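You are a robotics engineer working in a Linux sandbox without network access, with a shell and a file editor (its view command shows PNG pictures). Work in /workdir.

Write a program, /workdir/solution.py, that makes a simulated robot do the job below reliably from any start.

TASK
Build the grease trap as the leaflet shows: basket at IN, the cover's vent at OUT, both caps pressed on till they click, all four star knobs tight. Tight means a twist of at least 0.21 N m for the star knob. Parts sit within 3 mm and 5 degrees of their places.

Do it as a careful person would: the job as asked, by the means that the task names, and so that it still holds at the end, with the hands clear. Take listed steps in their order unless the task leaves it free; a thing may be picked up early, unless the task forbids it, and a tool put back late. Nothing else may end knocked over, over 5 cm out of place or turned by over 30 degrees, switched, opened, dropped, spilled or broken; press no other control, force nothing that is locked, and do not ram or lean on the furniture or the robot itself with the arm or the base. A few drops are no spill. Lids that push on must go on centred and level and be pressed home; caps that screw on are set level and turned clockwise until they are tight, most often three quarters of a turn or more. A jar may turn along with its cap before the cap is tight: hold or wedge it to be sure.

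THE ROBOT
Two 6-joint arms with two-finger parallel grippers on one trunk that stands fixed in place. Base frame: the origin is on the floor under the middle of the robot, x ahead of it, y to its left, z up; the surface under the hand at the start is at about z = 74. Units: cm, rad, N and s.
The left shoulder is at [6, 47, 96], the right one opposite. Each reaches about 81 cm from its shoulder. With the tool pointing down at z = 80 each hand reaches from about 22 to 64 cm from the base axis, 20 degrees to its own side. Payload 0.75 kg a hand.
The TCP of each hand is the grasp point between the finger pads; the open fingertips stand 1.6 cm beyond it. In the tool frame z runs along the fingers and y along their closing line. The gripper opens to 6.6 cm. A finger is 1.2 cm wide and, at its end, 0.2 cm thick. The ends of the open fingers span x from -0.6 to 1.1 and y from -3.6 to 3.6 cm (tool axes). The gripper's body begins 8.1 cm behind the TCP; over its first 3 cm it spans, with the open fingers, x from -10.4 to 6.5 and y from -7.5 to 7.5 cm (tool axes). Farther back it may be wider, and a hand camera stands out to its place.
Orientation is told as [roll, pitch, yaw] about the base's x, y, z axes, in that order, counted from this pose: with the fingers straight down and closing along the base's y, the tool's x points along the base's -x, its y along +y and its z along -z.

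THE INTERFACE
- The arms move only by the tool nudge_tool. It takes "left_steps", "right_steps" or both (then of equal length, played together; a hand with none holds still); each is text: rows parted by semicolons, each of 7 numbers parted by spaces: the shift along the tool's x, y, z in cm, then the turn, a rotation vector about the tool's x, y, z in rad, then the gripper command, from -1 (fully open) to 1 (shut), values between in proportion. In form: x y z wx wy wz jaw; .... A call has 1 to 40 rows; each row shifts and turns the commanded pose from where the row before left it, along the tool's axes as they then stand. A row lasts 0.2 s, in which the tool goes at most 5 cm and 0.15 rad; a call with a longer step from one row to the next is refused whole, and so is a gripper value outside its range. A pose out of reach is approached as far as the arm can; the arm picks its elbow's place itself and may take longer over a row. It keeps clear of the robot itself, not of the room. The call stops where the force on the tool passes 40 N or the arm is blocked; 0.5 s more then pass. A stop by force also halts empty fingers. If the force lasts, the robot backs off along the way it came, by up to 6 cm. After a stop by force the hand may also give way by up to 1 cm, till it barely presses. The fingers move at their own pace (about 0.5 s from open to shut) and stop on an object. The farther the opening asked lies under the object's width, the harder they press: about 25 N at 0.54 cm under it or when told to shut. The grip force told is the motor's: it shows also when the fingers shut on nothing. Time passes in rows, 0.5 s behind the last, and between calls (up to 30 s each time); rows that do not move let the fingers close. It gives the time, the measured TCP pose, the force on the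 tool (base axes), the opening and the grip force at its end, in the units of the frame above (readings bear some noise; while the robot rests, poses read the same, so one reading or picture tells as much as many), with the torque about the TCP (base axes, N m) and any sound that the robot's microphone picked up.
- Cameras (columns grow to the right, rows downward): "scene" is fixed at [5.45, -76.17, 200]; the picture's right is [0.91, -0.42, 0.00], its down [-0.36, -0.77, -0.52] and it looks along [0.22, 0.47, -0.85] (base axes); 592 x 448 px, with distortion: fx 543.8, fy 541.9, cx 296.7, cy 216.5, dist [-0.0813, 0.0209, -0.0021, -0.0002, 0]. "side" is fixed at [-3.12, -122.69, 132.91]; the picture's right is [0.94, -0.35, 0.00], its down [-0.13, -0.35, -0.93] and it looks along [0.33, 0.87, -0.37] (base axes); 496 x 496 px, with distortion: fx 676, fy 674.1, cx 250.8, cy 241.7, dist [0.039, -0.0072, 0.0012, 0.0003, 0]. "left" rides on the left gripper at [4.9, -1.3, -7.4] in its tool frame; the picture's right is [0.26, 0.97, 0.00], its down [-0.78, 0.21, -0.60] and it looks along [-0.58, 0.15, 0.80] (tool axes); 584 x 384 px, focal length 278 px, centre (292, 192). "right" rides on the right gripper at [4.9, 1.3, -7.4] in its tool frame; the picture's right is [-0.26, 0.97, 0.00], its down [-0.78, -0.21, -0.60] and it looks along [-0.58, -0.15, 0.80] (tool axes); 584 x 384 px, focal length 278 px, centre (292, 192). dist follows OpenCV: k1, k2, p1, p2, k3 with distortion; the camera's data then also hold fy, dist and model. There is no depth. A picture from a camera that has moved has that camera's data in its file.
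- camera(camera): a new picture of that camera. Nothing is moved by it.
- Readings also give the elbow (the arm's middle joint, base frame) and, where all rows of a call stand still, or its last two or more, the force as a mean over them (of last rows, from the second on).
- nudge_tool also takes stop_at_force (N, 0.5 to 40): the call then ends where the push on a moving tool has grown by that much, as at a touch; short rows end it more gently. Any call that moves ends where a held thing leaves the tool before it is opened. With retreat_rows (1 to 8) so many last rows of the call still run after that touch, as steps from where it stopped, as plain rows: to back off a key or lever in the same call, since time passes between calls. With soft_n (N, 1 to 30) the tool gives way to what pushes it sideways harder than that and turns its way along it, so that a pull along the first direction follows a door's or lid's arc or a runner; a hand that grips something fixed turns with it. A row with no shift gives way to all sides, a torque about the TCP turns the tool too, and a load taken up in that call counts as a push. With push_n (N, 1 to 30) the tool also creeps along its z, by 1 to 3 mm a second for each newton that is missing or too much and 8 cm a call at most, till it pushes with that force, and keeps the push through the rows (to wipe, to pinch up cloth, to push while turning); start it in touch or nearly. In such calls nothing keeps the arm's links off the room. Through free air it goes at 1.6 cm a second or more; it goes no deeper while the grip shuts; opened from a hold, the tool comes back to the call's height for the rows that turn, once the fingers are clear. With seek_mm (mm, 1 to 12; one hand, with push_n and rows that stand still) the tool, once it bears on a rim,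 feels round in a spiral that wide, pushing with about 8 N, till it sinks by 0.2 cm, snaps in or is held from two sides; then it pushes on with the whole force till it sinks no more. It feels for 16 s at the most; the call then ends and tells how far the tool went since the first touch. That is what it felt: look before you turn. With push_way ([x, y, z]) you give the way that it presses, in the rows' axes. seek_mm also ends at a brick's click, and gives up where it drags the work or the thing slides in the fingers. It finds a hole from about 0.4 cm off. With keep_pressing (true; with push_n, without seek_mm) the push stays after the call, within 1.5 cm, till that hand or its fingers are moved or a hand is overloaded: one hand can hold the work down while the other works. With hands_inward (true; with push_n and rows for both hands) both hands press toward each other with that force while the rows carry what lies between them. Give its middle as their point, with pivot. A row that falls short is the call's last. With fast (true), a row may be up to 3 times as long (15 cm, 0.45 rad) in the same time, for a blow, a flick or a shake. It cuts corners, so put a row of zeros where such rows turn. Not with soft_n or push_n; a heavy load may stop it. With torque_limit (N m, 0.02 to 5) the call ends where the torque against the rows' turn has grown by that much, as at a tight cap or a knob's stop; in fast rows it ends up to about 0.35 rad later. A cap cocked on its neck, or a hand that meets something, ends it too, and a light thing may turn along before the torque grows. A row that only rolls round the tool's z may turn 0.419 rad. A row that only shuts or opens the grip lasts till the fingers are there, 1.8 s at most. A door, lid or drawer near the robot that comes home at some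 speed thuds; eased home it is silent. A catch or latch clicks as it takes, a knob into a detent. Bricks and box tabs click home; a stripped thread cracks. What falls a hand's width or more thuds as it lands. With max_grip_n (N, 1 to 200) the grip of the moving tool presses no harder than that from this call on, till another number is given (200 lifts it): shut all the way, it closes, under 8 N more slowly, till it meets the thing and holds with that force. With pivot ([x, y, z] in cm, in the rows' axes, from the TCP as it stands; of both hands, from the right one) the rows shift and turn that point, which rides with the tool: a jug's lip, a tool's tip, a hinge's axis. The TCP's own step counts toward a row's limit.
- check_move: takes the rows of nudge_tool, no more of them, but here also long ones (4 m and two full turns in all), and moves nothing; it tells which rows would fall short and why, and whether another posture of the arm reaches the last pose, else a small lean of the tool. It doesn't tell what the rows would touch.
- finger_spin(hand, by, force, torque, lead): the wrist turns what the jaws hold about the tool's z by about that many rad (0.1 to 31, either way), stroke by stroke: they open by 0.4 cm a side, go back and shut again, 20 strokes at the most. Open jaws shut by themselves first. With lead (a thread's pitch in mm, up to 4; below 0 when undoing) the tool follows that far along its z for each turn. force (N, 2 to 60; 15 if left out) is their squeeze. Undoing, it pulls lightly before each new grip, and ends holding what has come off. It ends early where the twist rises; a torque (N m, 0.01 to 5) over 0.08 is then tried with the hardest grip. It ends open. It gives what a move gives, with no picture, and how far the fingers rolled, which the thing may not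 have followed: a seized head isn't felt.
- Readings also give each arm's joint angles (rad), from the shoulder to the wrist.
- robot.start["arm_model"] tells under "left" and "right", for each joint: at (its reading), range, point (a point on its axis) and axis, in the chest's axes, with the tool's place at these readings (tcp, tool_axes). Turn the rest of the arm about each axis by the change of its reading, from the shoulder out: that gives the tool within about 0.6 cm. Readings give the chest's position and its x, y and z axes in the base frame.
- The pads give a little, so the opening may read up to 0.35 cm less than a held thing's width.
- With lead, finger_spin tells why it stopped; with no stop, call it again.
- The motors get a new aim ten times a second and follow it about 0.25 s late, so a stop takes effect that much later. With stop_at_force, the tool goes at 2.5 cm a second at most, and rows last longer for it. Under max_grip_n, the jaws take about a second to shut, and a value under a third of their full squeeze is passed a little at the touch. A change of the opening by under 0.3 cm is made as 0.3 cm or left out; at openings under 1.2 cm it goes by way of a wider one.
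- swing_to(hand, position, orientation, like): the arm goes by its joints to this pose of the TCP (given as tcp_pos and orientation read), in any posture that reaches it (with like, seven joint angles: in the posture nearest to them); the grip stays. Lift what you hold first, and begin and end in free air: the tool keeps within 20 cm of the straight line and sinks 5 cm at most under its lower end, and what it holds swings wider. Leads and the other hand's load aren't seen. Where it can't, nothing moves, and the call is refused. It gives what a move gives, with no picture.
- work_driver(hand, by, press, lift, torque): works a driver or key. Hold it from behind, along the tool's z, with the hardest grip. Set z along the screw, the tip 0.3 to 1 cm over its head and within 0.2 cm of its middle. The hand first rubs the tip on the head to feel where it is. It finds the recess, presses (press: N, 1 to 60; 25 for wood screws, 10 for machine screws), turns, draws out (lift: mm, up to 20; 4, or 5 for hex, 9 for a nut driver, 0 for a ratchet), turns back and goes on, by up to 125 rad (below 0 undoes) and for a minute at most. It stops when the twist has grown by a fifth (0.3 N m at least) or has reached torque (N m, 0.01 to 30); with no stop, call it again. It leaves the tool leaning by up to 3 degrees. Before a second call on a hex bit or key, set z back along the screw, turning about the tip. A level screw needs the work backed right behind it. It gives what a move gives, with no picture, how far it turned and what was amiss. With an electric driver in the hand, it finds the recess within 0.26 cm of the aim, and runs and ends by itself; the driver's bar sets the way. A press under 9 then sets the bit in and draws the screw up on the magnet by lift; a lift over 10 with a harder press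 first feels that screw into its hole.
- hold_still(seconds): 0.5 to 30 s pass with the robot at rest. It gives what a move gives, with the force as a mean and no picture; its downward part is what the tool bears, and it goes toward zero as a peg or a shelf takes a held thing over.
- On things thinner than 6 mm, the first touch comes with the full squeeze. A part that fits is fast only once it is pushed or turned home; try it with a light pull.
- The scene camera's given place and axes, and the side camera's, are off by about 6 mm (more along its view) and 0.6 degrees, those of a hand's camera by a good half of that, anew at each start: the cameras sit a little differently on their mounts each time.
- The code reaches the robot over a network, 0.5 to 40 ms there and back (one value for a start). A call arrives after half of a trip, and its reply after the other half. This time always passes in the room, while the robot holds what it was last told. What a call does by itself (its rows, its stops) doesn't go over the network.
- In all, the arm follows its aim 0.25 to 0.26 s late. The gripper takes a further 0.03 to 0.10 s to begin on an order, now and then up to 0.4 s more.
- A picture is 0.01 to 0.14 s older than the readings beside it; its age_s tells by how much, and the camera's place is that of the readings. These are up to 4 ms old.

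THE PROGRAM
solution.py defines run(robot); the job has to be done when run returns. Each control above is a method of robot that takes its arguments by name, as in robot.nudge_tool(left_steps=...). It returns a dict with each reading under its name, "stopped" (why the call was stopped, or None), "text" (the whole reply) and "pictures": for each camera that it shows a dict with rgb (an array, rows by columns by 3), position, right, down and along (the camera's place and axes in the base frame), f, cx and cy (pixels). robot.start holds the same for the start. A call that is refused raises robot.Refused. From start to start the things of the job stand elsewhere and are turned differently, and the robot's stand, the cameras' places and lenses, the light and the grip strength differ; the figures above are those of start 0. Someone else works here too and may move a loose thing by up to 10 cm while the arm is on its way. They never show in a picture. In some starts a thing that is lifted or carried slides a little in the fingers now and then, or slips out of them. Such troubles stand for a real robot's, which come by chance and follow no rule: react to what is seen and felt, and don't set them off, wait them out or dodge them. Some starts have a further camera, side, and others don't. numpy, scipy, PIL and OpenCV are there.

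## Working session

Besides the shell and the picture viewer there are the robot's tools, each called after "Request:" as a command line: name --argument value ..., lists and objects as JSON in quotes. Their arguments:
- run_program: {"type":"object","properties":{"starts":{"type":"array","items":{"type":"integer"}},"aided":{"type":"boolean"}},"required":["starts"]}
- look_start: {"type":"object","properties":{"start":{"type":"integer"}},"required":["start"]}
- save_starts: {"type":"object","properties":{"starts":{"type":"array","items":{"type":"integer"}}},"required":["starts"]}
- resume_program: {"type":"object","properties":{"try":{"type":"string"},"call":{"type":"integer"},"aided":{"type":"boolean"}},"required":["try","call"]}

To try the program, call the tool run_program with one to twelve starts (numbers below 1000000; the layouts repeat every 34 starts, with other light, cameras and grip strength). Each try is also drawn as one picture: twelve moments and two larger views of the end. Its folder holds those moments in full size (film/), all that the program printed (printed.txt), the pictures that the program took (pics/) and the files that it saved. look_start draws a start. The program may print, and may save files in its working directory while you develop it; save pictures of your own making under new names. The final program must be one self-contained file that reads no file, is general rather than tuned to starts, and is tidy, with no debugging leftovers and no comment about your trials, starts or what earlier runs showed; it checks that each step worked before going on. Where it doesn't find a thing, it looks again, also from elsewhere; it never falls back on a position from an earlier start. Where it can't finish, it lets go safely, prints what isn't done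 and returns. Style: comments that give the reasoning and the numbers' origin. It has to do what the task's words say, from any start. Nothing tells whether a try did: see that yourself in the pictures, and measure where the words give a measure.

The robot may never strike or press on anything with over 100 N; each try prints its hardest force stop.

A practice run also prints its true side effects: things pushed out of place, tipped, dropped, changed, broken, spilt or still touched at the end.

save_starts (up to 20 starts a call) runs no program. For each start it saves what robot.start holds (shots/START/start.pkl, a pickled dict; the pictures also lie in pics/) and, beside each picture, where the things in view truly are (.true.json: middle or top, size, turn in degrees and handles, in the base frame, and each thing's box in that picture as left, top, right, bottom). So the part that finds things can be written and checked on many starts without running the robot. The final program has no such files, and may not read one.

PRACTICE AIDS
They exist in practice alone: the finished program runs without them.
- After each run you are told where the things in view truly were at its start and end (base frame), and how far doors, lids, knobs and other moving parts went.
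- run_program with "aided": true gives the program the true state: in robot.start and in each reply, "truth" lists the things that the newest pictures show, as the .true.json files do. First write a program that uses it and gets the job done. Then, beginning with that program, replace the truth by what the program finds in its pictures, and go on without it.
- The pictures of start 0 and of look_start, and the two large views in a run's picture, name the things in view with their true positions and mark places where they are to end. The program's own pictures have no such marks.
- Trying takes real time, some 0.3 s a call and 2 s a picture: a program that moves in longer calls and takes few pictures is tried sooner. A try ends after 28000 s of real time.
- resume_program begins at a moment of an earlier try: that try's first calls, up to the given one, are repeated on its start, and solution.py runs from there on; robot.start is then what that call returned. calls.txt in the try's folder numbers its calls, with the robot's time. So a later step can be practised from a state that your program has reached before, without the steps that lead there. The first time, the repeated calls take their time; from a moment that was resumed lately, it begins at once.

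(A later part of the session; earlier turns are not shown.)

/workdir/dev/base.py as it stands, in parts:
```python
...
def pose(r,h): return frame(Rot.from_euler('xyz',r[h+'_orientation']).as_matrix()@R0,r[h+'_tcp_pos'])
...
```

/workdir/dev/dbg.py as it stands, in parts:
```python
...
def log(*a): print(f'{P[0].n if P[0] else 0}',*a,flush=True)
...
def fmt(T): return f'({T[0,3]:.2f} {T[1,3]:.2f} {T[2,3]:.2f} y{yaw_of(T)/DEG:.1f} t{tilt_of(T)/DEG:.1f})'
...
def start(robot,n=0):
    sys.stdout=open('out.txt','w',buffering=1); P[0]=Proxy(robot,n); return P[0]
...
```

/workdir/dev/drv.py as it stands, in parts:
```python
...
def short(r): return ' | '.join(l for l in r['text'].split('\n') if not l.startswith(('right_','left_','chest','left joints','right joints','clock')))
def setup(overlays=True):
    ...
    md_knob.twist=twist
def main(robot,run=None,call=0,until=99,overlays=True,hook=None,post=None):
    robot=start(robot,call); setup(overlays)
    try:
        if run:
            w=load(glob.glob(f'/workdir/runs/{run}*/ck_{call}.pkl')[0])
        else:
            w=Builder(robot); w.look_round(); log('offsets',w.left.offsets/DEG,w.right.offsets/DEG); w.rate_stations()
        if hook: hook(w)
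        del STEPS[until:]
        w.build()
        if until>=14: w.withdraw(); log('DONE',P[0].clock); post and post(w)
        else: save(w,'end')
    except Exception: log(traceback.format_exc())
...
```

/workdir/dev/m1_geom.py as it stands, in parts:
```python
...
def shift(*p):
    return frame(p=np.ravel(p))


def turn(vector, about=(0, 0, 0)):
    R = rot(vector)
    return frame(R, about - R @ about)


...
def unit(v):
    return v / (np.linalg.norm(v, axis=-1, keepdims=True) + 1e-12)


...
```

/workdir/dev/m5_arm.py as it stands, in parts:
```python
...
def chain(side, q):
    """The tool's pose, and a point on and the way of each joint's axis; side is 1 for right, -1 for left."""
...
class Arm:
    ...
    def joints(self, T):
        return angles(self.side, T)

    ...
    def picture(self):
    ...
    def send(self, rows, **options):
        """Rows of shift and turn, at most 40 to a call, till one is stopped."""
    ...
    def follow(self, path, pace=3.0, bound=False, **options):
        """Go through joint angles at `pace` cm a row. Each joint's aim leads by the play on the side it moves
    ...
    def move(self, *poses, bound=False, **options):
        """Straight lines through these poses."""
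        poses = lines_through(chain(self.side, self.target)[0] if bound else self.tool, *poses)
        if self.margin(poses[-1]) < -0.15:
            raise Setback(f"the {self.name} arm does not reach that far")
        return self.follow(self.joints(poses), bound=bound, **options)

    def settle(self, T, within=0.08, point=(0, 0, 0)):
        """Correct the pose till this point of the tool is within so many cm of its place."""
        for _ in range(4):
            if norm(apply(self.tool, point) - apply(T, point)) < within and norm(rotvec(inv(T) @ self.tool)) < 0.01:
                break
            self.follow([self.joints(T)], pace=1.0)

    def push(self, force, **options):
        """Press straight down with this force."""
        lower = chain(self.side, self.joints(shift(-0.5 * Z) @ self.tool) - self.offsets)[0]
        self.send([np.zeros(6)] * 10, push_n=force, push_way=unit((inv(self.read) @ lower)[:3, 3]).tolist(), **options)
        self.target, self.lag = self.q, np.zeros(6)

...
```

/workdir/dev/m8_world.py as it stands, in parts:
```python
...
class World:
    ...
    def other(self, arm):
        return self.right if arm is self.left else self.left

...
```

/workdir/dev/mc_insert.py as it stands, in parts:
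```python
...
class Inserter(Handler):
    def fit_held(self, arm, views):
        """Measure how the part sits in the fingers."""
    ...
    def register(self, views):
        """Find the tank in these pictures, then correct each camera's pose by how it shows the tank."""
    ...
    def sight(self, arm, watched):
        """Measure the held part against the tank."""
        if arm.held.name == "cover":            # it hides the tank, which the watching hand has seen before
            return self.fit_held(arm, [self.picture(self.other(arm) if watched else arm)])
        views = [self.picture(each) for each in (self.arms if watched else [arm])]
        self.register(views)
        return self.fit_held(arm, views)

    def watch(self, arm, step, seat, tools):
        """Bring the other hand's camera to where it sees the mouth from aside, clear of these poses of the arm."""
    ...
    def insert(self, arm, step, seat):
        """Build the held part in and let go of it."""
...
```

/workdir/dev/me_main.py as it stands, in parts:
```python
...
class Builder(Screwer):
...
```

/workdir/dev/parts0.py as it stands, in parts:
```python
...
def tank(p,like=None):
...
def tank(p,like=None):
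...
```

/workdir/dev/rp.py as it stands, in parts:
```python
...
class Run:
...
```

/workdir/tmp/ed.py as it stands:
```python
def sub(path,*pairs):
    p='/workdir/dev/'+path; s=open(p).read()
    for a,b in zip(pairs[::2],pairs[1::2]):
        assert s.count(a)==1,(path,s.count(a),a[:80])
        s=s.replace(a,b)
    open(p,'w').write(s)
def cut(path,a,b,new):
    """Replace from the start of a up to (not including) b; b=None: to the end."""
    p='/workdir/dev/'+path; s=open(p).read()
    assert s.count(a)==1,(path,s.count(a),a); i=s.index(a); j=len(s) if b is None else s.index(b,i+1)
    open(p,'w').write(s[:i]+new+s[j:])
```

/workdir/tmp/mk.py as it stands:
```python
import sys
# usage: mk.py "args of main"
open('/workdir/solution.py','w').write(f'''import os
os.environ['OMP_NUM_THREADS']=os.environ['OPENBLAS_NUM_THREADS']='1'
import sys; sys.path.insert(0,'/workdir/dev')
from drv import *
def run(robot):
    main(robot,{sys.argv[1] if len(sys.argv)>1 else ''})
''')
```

```bash
cd /workdir; export OMP_NUM_THREADS=1; python - <<'E'
import sys; sys.path.insert(0,'dev')
from rp import *
R=Run('029_start16')
f=[f for f in R.fits if f.n==480][0]
for t in f.truth: print(t)
E
grep -n -i -E "seek|sank|felt|spiral" runs/029_start*/out.txt | cut -c1-260 | head; sed -n 1,12p runs/029_start16/calls.txt | cut -c1-200; ls runs/029_start16
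```

```text
{'name': 'grease trap tank', 'centre': [39.2, 2.9, 81.2], 'size': [26.0, 19.8, 14.4], 'yaw': -7.0, 'tilt': 0, 'foot_top_z': [74.0, 88.4]}
{'name': 'strainer basket', 'centre': [30.7, 4.0, 80.3], 'size': [5.8, 11.0, 11.8], 'yaw': -7.0, 'tilt': 0, 'foot_top_z': [74.4, 86.2]}
{'name': 'weir plate', 'centre': [41.1, 2.7, 80.5], 'size': [0.4, 15.1, 12.2], 'yaw': -6.0, 'tilt': 0, 'foot_top_z': [74.4, 86.6]}
{'name': 'scum plate', 'centre': [44.0, 2.5, 80.5], 'size': [0.4, 15.1, 12.2], 'yaw': -6.0, 'tilt': 0, 'foot_top_z': [74.4, 86.6]}
{'name': 'weir plate', 'centre': [35.2, 3.5, 80.5], 'size': [0.4, 15.1, 12.2], 'yaw': -7.0, 'tilt': 0, 'foot_top_z': [74.4, 86.6]}
{'name': 'scum plate', 'centre': [38.1, 3.1, 80.5], 'size': [0.4, 15.1, 12.2], 'yaw': -7.0, 'tilt': 0, 'foot_top_z': [74.4, 86.6]}
{'name': 'inlet pipe', 'centre': [26.4, 4.4, 83.6], 'size': [5.2, 5.2, 6.4], 'yaw': -6.0, 'tilt': 0, 'foot_top_z': [80.4, 86.8]}
{'name': 'outlet tee', 'centre': [50.9, 1.5, 81.2], 'size': [7.5, 5.2, 11.2], 'yaw': -6.0, 'tilt': 0, 'foot_top_z': [75.6, 86.8]}
{'name': 'grease trap cover', 'centre': [39.3, 2.8, 89.0], 'size': [26.0, 19.8, 4.1], 'yaw': -6.0, 'tilt': 0, 'foot_top_z': [87.0, 91.1]}
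{'name': 'rodding cap', 'centre': [48.8, 1.7, 85.4], 'size': [3.7, 3.7, 2.3], 'yaw': -126.0, 'tilt': 0, 'foot_top_z': [84.3, 86.6]}
{'name': 'star knob', 'centre': [36.3, 59.4, 74.8], 'size': [3.0, 2.8, 1.6], 'yaw': -79.0, 'tilt': 0, 'foot_top_z': [74.0, 75.6]}
{'name': 'star knob', 'centre': [29.7, 58.6, 74.8], 'size': [3.0, 2.8, 1.6], 'yaw': 66.0, 'tilt': 0, 'foot_top_z': [74.0, 75.6]}
{'name': 'star knob', 'centre': [36.6, 47.5, 75.6], 'size': [3.0, 2.8, 1.6], 'yaw': 176.0, 'tilt': 0, 'foot_top_z': [74.8, 76.4]}
{'name': 'star knob', 'centre': [28.6, -4.9, 89.8], 'size': [3.0, 2.8, 1.6], 'yaw': 24.0, 'tilt': 1, 'foot_top_z': [89.0, 90.6]}
{'name': 'vent cap', 'centre': [31.5, 28.4, 75.6], 'size': [2.9, 2.9, 1.6], 'yaw': 179.0, 'tilt': 0, 'foot_top_z': [74.8, 76.4]}
{'name': 'trap parts board', 'centre': [45.0, -23.9, 79.1], 'size': [26.0, 32.0, 10.3], 'yaw': -90.0, 'tilt': 0, 'foot_top_z': [74.0, 84.3]}
runs/029_start1/out.txt:176:401    STOP nudge_tool stopped in row 10 (left hand): it sank and bears again, or is held from two sides; the commanded pose is now the measured one
runs/029_start1/out.txt:177:401   push 6 {'seek_mm': 6} False the left tool went since the first touch: [-0.05, 0.17, -1.4] | stopped in row 10 (left hand): it sank and bears again, or is held
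runs/029_start12/out.txt:154:374    STOP nudge_tool stopped in row 10 (left hand): it sank and bears again, or is held from two sides; the commanded pose is now the measured one
runs/029_start12/out.txt:156:374   push 30 {'seek_mm': 4} True the left tool went since the first touch: [0.14, -0.04, -0.8] | heard: snap | stopped in row 10 (left hand): it sank and bears aga
runs/029_start16/out.txt:183:417    STOP nudge_tool stopped in row 10 (left hand): it sank and bears again, or is held from two sides; the commanded pose is now the measured one
runs/029_start16/out.txt:185:417   push 30 {'seek_mm': 4} True the left tool went since the first touch: [0.08, -0.28, -0.7] | heard: snap | stopped in row 10 (left hand): it sank and bears aga
1 3.3 s nudge_tool
2 8.1 s nudge_tool
3 8.1 s camera
4 9.9 s nudge_tool
5 14.7 s nudge_tool
6 14.7 s camera
7 23.5 s nudge_tool
8 27.2 s nudge_tool
9 27.3 s camera
10 29.7 s nudge_tool
11 29.7 s camera
12 38.5 s nudge_tool
calls.txt
ck_109.pkl
ck_119.pkl
ck_141.pkl
ck_152.pkl
ck_183.pkl
ck_195.pkl
ck_229.pkl
ck_243.pkl
ck_275.pkl
ck_286.pkl
ck_306.pkl
ck_316.pkl
ck_343.pkl
ck_359.pkl
ck_369.pkl
ck_392.pkl
ck_402.pkl
ck_421.pkl
ck_432.pkl
ck_449.pkl
ck_462.pkl
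ck_50.pkl
ck_510.pkl
ck_558.pkl
ck_571.pkl
ck_583.pkl
ck_594.pkl
ck_86.pkl
film
film.png
first_call
fits.pkl
out.txt
pics
printed.txt
solution.py
```

```bash
cd /workdir; export OMP_NUM_THREADS=1; python dev/rp.py 029_start16 1.5 2 572 576 577 584
```

```text
572 0 fit_held star knob 1 ('(29.67 43.66 76.63 y22.7 t0.7)', np.float64(0.52), 93)Traceback (most recent call last):
  File "/workdir/dev/rp.py", line 31, in <module>
    f=F[int(k[0]) if k else -1]; sh,T,cov,views,others=R.get(f)
      ~^^^^^^^^^^^^^^^^^^^^^^^^
IndexError: list index out of range
```

```bash
cd /workdir; export OMP_NUM_THREADS=1; python - <<'E'
import sys; sys.path.insert(0,'dev')
from rp import *
R=Run('029_start16')
for f in R.fits:
    if f.n in (471,572,573,574,575,576,577,578,584): print(f.n,f.by,f.name,len(f.views),f.res and (fmt(f.res[0]),round(f.res[1],2),f.res[2]),fmt(f.T))
E
python dev/rp.py 029_start16 1.5 2 471 577 584
```

```text
471 register tank22 2 ('(39.60 2.91 74.18 y-6.4 t0.5)', np.float64(0.57), 817) (39.57 2.92 74.20 y-6.3 t0.0)
471 register tank22 1 ('(39.68 2.92 74.36 y-6.5 t0.5)', np.float64(0.5), 124) (39.60 2.91 74.18 y-6.4 t0.5)
471 register tank22 1 ('(39.60 2.92 74.15 y-6.5 t0.5)', np.float64(0.62), 686) (39.60 2.91 74.18 y-6.4 t0.5)
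471 fit_held star knob 2 ('(29.21 -4.63 88.92 y84.4 t0.9)', np.float64(0.52), 140) (29.23 -4.64 88.98 y84.3 t0.3)
572 fit_held star knob 1 ('(29.67 43.66 76.63 y22.7 t0.7)', np.float64(0.52), 93) (29.76 43.82 76.52 y22.9 t0.6)
574 register tank22 1 ('(39.59 2.97 74.19 y-6.6 t0.3)', np.float64(0.57), 700) (39.71 2.95 74.20 y-6.7 t0.0)
577 register tank22 2 ('(39.57 2.92 74.28 y-6.3 t0.6)', np.float64(0.53), 830) (39.59 2.97 74.20 y-6.6 t0.0)
577 register tank22 1 ('(39.72 2.92 74.34 y-6.4 t0.5)', np.float64(0.44), 139) (39.57 2.92 74.28 y-6.3 t0.6)
577 register tank22 1 ('(39.58 2.98 74.25 y-6.4 t0.5)', np.float64(0.58), 700) (39.57 2.92 74.28 y-6.3 t0.6)
577 fit_held star knob 2 ('(28.29 -4.89 89.07 y-97.0 t0.9)', np.float64(0.15), 116) (28.11 -4.67 89.37 y-97.3 t1.5)
577 fit_held star knob 2 ('(28.29 -4.93 89.19 y-97.3 t5.1)', np.float64(0.19), 125) (28.11 -4.67 89.37 y-97.3 t1.5)
584 fit_held star knob 1 ('(29.45 43.72 79.00 y23.4 t1.4)', np.float64(0.11), 86) (29.46 43.61 78.83 y23.1 t1.6)
584 fit_held star knob 1 ('(29.50 43.49 79.25 y25.3 t2.6)', np.float64(0.19), 80) (29.46 43.61 78.83 y23.1 t1.6)
471 0 register tank22 2 ('(39.60 2.91 74.18 y-6.4 t0.5)', np.float64(0.57), 817)
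471 1 register tank22 1 ('(39.68 2.92 74.36 y-6.5 t0.5)', np.float64(0.5), 124)
471 2 register tank22 1 ('(39.60 2.92 74.15 y-6.5 t0.5)', np.float64(0.62), 686)
471 3 fit_held star knob 2 ('(29.21 -4.63 88.92 y84.4 t0.9)', np.float64(0.52), 140)
577 0 register tank22 2 ('(39.57 2.92 74.28 y-6.3 t0.6)', np.float64(0.53), 830)
577 1 register tank22 1 ('(39.72 2.92 74.34 y-6.4 t0.5)', np.float64(0.44), 139)
577 2 register tank22 1 ('(39.58 2.98 74.25 y-6.4 t0.5)', np.float64(0.58), 700)
577 3 fit_held star knob 2 ('(28.29 -4.89 89.07 y-97.0 t0.9)', np.float64(0.15), 116)
577 4 fit_held star knob 2 ('(28.29 -4.93 89.19 y-97.3 t5.1)', np.float64(0.19), 125)
584 0 fit_held star knob 1 ('(29.45 43.72 79.00 y23.4 t1.4)', np.float64(0.11), 86)
584 1 fit_held star knob 1 ('(29.50 43.49 79.25 y25.3 t2.6)', np.float64(0.19), 80)
```

View /workdir/tmp/a.png

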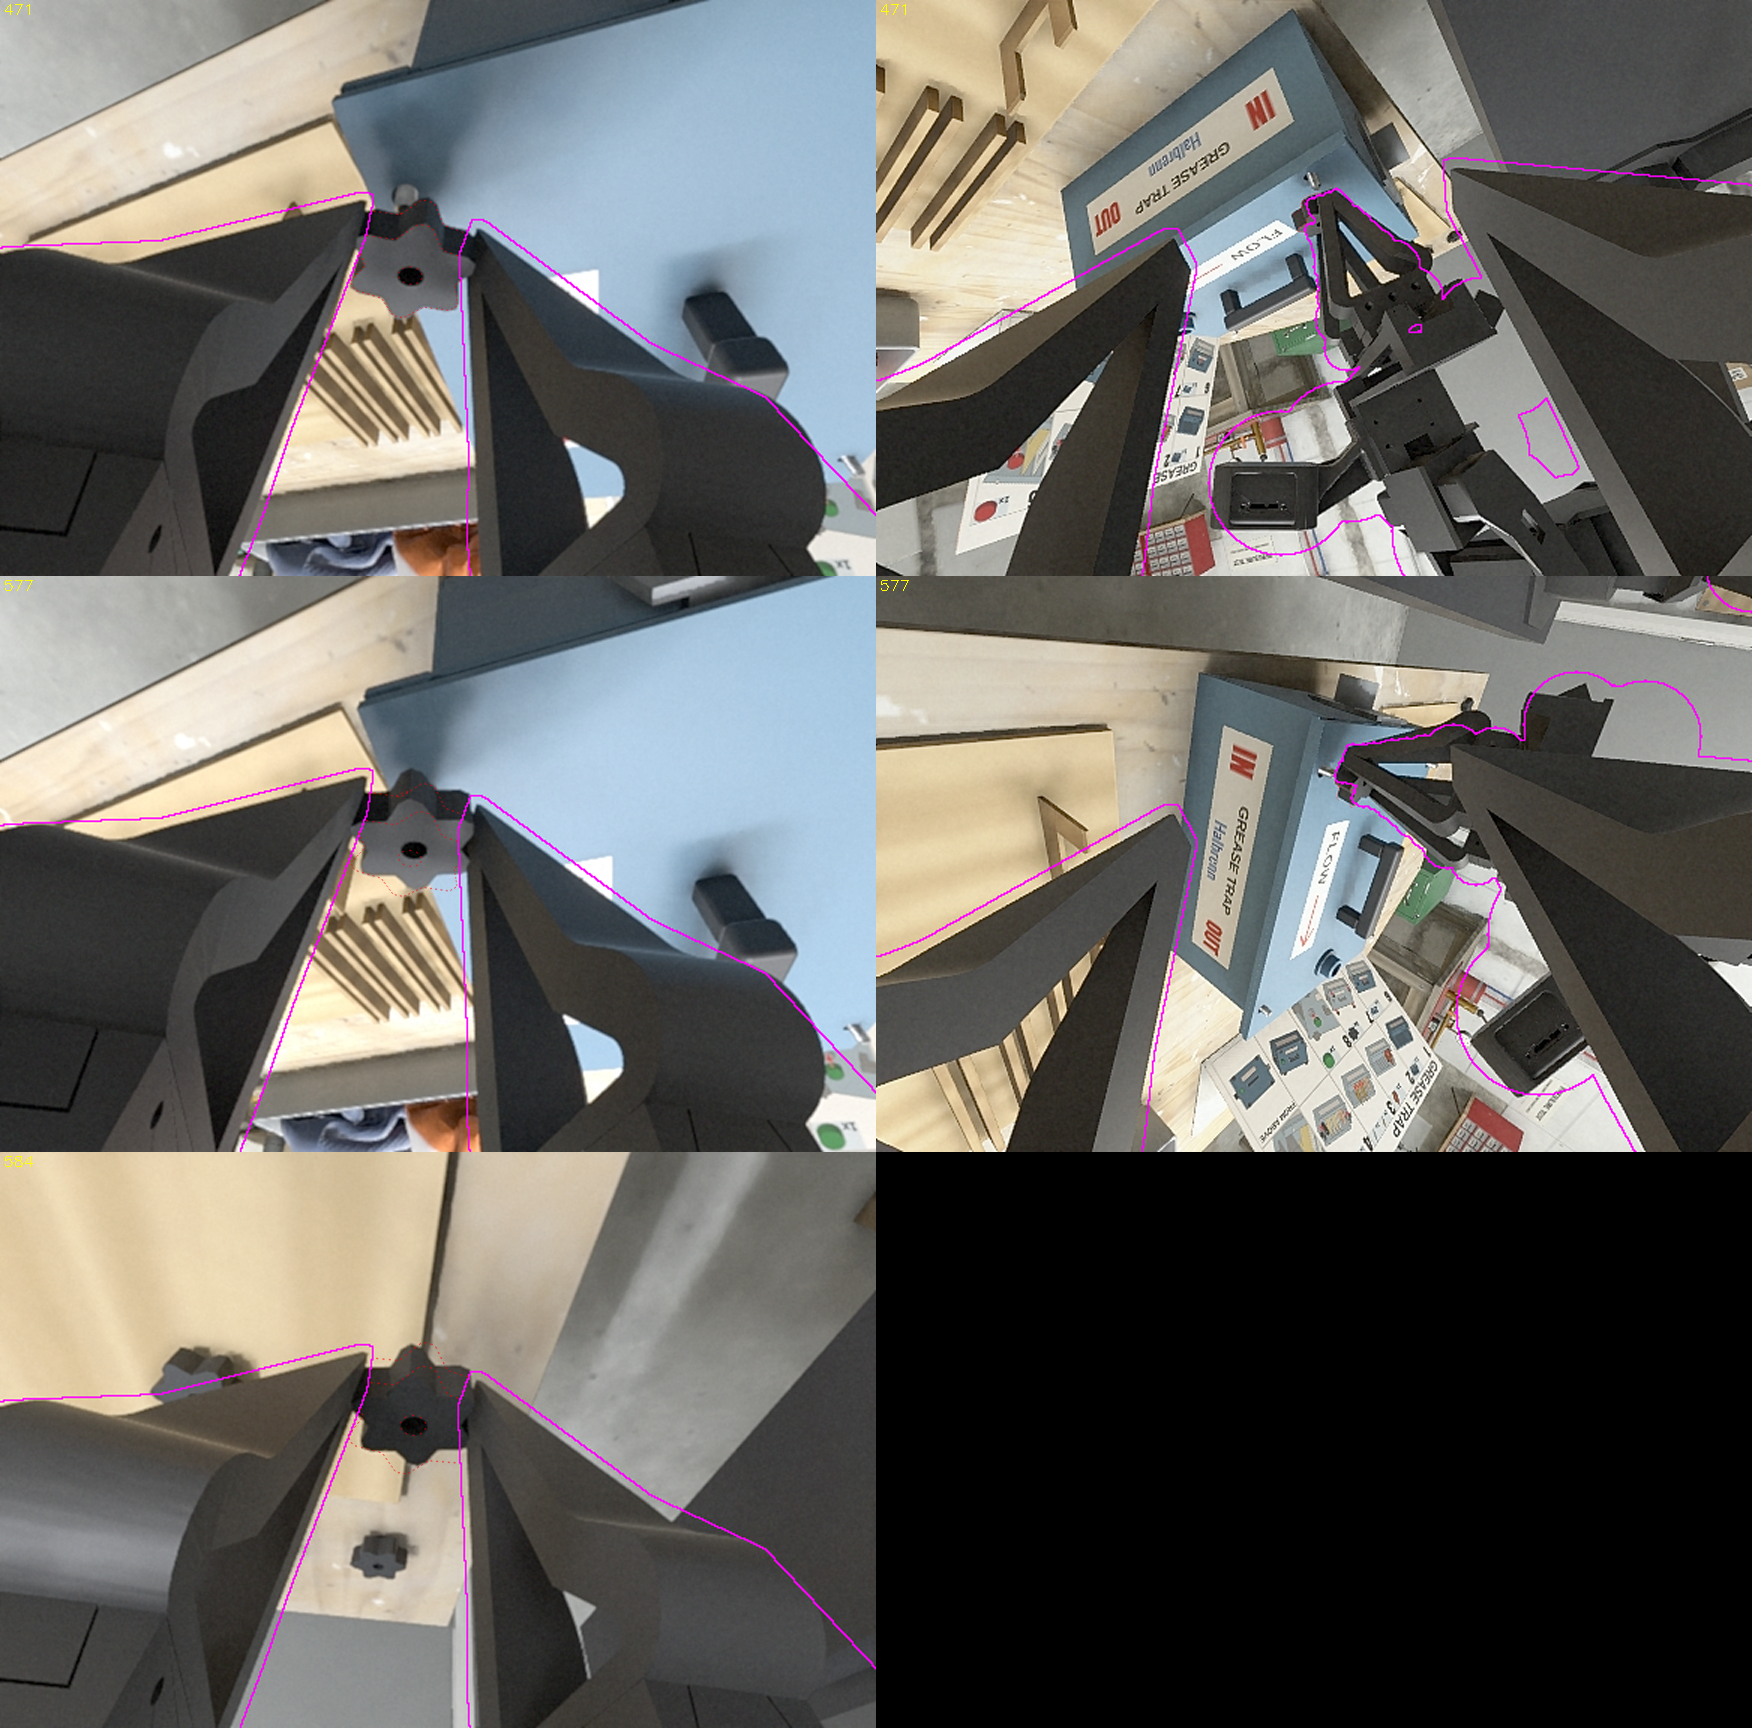

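```bash
cd /workdir; export OMP_NUM_THREADS=1; awk '$1>=275 && $1<=305' runs/029_start0/out.txt | cut -c1-220; python dev/rp.py 029_start0 1.2 2 288.3 301
```

```text
275  rec inlet pipe True (35.71 -26.18 76.10 y-90.2 t0.1) E[-0.29 -0.27  0.1 ] Y-90 T0
275  take right inlet pipe 21
279   took 1.01 lean 0 E[-0.3  -0.28  0.04] Y-90 T0
280  insert right lean 0
280 CK insert5 553s cpu59
281   held 0.73 n174 (-23.07 -2.50 7.28 y-180.0 t0.5) hold [0.04 0.05 6.18] E[-0.24 -0.28  0.02] Y-90 T1 | tank E[-0.18 -0.25  0.14] Y90 T0
287   held 0.40 n458 (-12.89 -0.45 14.55 y-179.2 t1.1) hold [-0.41 -0.03  6.4 ] E[ 0.25 -0.35 -0.14] Y-90 T1 | tank E[-0.14 -0.19  0.01] Y90 T0
290   held 0.41 n459 (-12.82 0.03 13.26 y179.6 t1.0) hold [-0.38 -0.01  6.44] E[ 0.18 -0.31 -0.24] Y-91 T1 | tank E[-0.12 -0.18 -0.02] Y90 T0
291   before (0.05 -0.01 7.06 y180.0 t0.1)
292   enter True height 5.62 (-0.02 -0.08 5.62 y180.0 t0.2) [ 1.2  0.9 11.1]
293    STOP nudge_tool stopped in row 6 (right hand): the force on the tool changed by as much as was asked; the commanded pose now lies on the row's line, as far along as the tool got
294    STOP nudge_tool stopped in row 8 (right hand): the force on the tool passed its limit at 46 N (the readings are from after the stop); the commanded pose is now the measured one
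294   prepush [-0.1 -0.7  1.4]
295   push 10 {} False stops so far: 1, the hardest at 46 N
295  RECOVER False
301  rec tank True (32.96 -3.08 74.25 y88.7 t0.1) E[-0.14 -0.19  0.15] Y89 T0
301 === WORK 5 inlet pipe
301 CK step5 592s cpu62
301  insert right lean 1
301 CK insert5 592s cpu62
302  RECOVER True
304  set_down (35.70 -26.17 76.04 y-90.2 t0.2)Traceback (most recent call last):
  File "/workdir/dev/rp.py", line 31, in <module>
    f=F[int(k[0]) if k else -1]; sh,T,cov,views,others=R.get(f)
      ~^^^^^^^^^^^^^^^^^^^^^^^^
IndexError: list index out of range
```

```bash
cd /workdir; cp -r dev tmp/dev_bak2; python - <<'E'
import sys; sys.path.insert(0,'tmp')
from ed import *
sub('drv.py','def main(robot,run=None,call=0,until=99,overlays=True,hook=None,post=None):\n    robot=start(robot,call); setup(overlays)',
 'def main(robot,run=None,call=0,until=99,overlays=True,hook=None,post=None,skip=0):\n    robot=start(robot,call); setup(overlays); del STEPS[:skip]; until-=skip',
 'if until>=14:','if until+skip>=14:')
open('/workdir/dev/drv.py','a').write('''
def knoblab(w):
    old=Builder.insert
    def insert(self,arm,step,seat):
        if step.name!='star knob': return old(self,arm,step,seat)
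        thing,partner,high=arm.held,self.other(arm),shift(step.clear*Z)
        tool=lambda o:self.tank.pose@seat@o@inv(arm.hold)
        off=lambda:inv(self.tank.pose@seat)@arm.tool@arm.hold
        self.fit_held(arm,[self.picture(arm)])
        tools=np.array([tool(high),tool(np.eye(4))]); view=self.watch(arm,step,seat,tools)
        if view: self.register([view])
        self.go(arm,tool(high)); self.sight(arm,view)
        def rep(tag): log('LAB',tag,fmt(off()),arm.force,'tw %.2f'%-np.dot(arm.reply[arm.name+'_torque'],arm.read[:3,2]),short(arm.reply)[:110] if 'seek' in tag else '')
        for k,(dx,dy,mode) in enumerate([(0,0,'push'),(0,0,'seek'),(.25,0,'seek'),(0,.25,'seek'),(-.25,0,'seek'),(0,-.25,'seek'),(0,0,'twist'),(0,0,'air'),(.12,0,'air'),(0,.12,'air'),(-.12,0,'air'),(0,-.12,'air')]):
            arm.move(tool(shift(dx,dy,1.5)),pace=1.0); self.sight(arm,view); arm.settle(tool(shift(dx,dy,1.3)),0.06,point=arm.hold[:3,3]); log('TRIAL',k,dx,dy,mode); rep('hover')
            if mode=='air':
                for z in (1.1,0.95,0.8,0.65,0.5):
                    arm.follow([arm.joints(tool(shift(dx,dy,z)))],pace=0.6,bound=z<0.9); rep('z%.2f'%z)
            elif mode!='twist':
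                arm.push(4); rep('push')
                if mode=='seek': arm.push(8,seek_mm=4); rep('seek')
            o=off(); T=lambda a,z:tool(shift(o[0,3],o[1,3],o[2,3]+z)@turn(a*Z))
            if mode=='twist':
                arm.push(4); rep('push')
                R=inv(arm.hold)[:3,:3].T; ax=arm.hold[:3,2]
                lower=chain(arm.side,arm.joints(shift(-0.5*Z)@arm.tool)-arm.offsets)[0]
                arm.send([np.r_[0,0,0,-0.06*ax]]*10,push_n=4,push_way=unit((inv(arm.read)@lower)[:3,3]).tolist(),pivot=arm.hold[:3,3].tolist()); arm.target,arm.lag=arm.q,np.zeros(6); rep('pushtwist')
            else:
                for a in (-0.15,-0.35,-0.6):
                    arm.move(T(a,-0.3),pace=0.8,bound=True); rep('turn%.2f'%a)
            arm.move(shift(0.45*Z)@arm.tool,pace=0.6); rep('pull')
            arm.move(T(-0.3,0),T(0.3,0.1),pace=0.8,bound=True); rep('undone')
            arm.move(tool(shift(o[0,3],o[1,3],1.6)@turn(0.3*Z)),pace=0.8); rep('lifted')
        raise SystemError('lab over')
    Builder.insert=insert
''')
E
python tmp/mk.py "skip=8,hook=knoblab"; cat solution.py
```

```text
import os
os.environ['OMP_NUM_THREADS']=os.environ['OPENBLAS_NUM_THREADS']='1'
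import sys; sys.path.insert(0,'/workdir/dev')
from drv import *
def run(robot):
    main(robot,skip=8,hook=knoblab)
```

Request:
run_program --starts '[16,29]' --aided true

```text
start 16: the program ran to its end; ended at 638 s after 283 calls; force stops 0; side effects: gt knob3 is still touched; picture: runs/030_start16/film.png
truly, at the start (base frame, cm): grease trap tank middle [44.8, 5.1, 81.2], turned -86.0 degrees; strainer basket middle [59.9, -35.8, 80.7], turned -142.0 degrees; weir plate middle [52.5, -13.4, 80.9], turned -90.0 degrees; scum plate middle [52.5, -20.6, 80.9], turned -90.0 degrees; weir plate middle [52.5, -17.0, 80.9], turned -90.0 degrees; scum plate middle [52.5, -24.2, 80.9], turned -90.0 degrees; inlet pipe middle [36.0, -15.9, 79.2], turned -90.0 degrees; outlet tee middle [28.8, -35.4, 76.8], turned 92.0 degrees; grease trap cover middle [50.5, 40.0, 76.8], turned -90.0 degrees; rodding cap middle [32.5, 35.5, 75.9], turned -180.0 degrees; star knob middle [36.3, 59.4, 74.8], turned -79.0 degrees; star knob middle [29.7, 58.6, 74.8], turned 66.0 degrees; star knob middle [36.6, 47.5, 75.6], turned 176.0 degrees; star knob middle [29.3, 44.1, 75.6], turned -38.0 degrees; vent cap middle [31.5, 28.4, 75.6], turned 179.0 degrees; lid board middle [45.0, 40.0, 74.4], turned -90.0 degrees
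truly, at the end (base frame, cm): grease trap tank middle [44.8, 6.0, 81.2], turned -87.0 degrees; strainer basket middle [59.9, -35.8, 80.7], turned -142.0 degrees; weir plate middle [52.5, -13.4, 80.9], turned -90.0 degrees; scum plate middle [52.5, -20.6, 80.9], turned -90.0 degrees; weir plate middle [52.5, -17.0, 80.9], turned -90.0 degrees; scum plate middle [52.5, -24.2, 80.9], turned -90.0 degrees; inlet pipe middle [36.0, -15.9, 79.2], turned -90.0 degrees; outlet tee middle [28.8, -35.4, 76.8], turned 92.0 degrees; grease trap cover middle [44.8, 5.9, 89.0], turned -87.0 degrees; rodding cap middle [32.5, 35.5, 75.9], turned 180.0 degrees; star knob middle [36.3, 59.4, 74.8], turned -79.0 degrees; star knob middle [29.7, 58.6, 74.8], turned 66.0 degrees; star knob middle [36.6, 47.5, 75.6], turned 176.0 degrees; star knob middle [35.4, 15.3, 89.6], turned -39.0 degrees; vent cap middle [31.5, 28.4, 75.6], turned 179.0 degrees; lid board middle [45.0, 40.0, 74.4], turned -90.0 degrees

start 29: the program ran to its end; ended at 825 s after 355 calls; force stops 0; side effects: gt knob3 is still touched; picture: runs/030_start29/film.png
truly, at the start (base frame, cm): grease trap tank middle [43.8, -2.3, 81.2], turned 100.0 degrees; strainer basket middle [57.4, -48.1, 80.6], turned -120.0 degrees; weir plate middle [57.5, -23.4, 80.9], turned -90.0 degrees; scum plate middle [57.5, -30.6, 80.9], turned -90.0 degrees; weir plate middle [57.5, -27.0, 80.9], turned -90.0 degrees; scum plate middle [57.5, -34.2, 80.9], turned -90.0 degrees; inlet pipe middle [41.0, -25.9, 79.2], turned -90.0 degrees; outlet tee middle [33.3, -55.6, 76.3], turned -15.0 degrees; grease trap cover middle [55.5, 30.0, 76.8], turned -90.0 degrees; rodding cap middle [34.7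, 21.5, 75.9], turned -4.0 degrees; star knob middle [45.3, 48.9, 74.8], turned -92.0 degrees; star knob middle [36.8, 49.1, 74.8], turned 45.0 degrees; star knob middle [42.5, 34.4, 75.6], turned 180.0 degrees; star knob middle [33.3, 32.8, 75.2], turned -116.0 degrees; vent cap middle [39.5, 19.0, 75.6], turned -180.0 degrees; lid board middle [50.0, 30.0, 74.4], turned -90.0 degrees
truly, at the end (base frame, cm): grease trap tank middle [45.2, 4.8, 81.2], turned -12.0 degrees; strainer basket middle [57.4, -48.1, 80.6], turned -120.0 degrees; weir plate middle [57.5, -23.4, 80.9], turned -90.0 degrees; scum plate middle [57.5, -30.6, 80.9], turned -90.0 degrees; weir plate middle [57.5, -27.0, 80.9], turned -90.0 degrees; scum plate middle [57.5, -34.2, 80.9], turned -90.0 degrees; inlet pipe middle [41.0, -25.9, 79.2], turned -90.0 degrees; outlet tee middle [33.3, -55.6, 76.3], turned -15.0 degrees; grease trap cover middle [45.2, 4.7, 89.0], turned -12.0 degrees; rodding cap middle [34.7, 21.5, 75.9], turned -4.0 degrees; star knob middle [45.3, 48.9, 74.8], turned -92.0 degrees; star knob middle [36.8, 49.1, 74.8], turned 45.0 degrees; star knob middle [42.5, 34.4, 75.6], turned 180.0 degrees; star knob middle [33.7, -2.1, 89.6], turned 66.0 degrees; vent cap middle [39.5, 19.0, 75.6], turned 180.0 degrees; trap parts board middle [50.0, -33.9, 79.1], turned -90.0 degrees
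```

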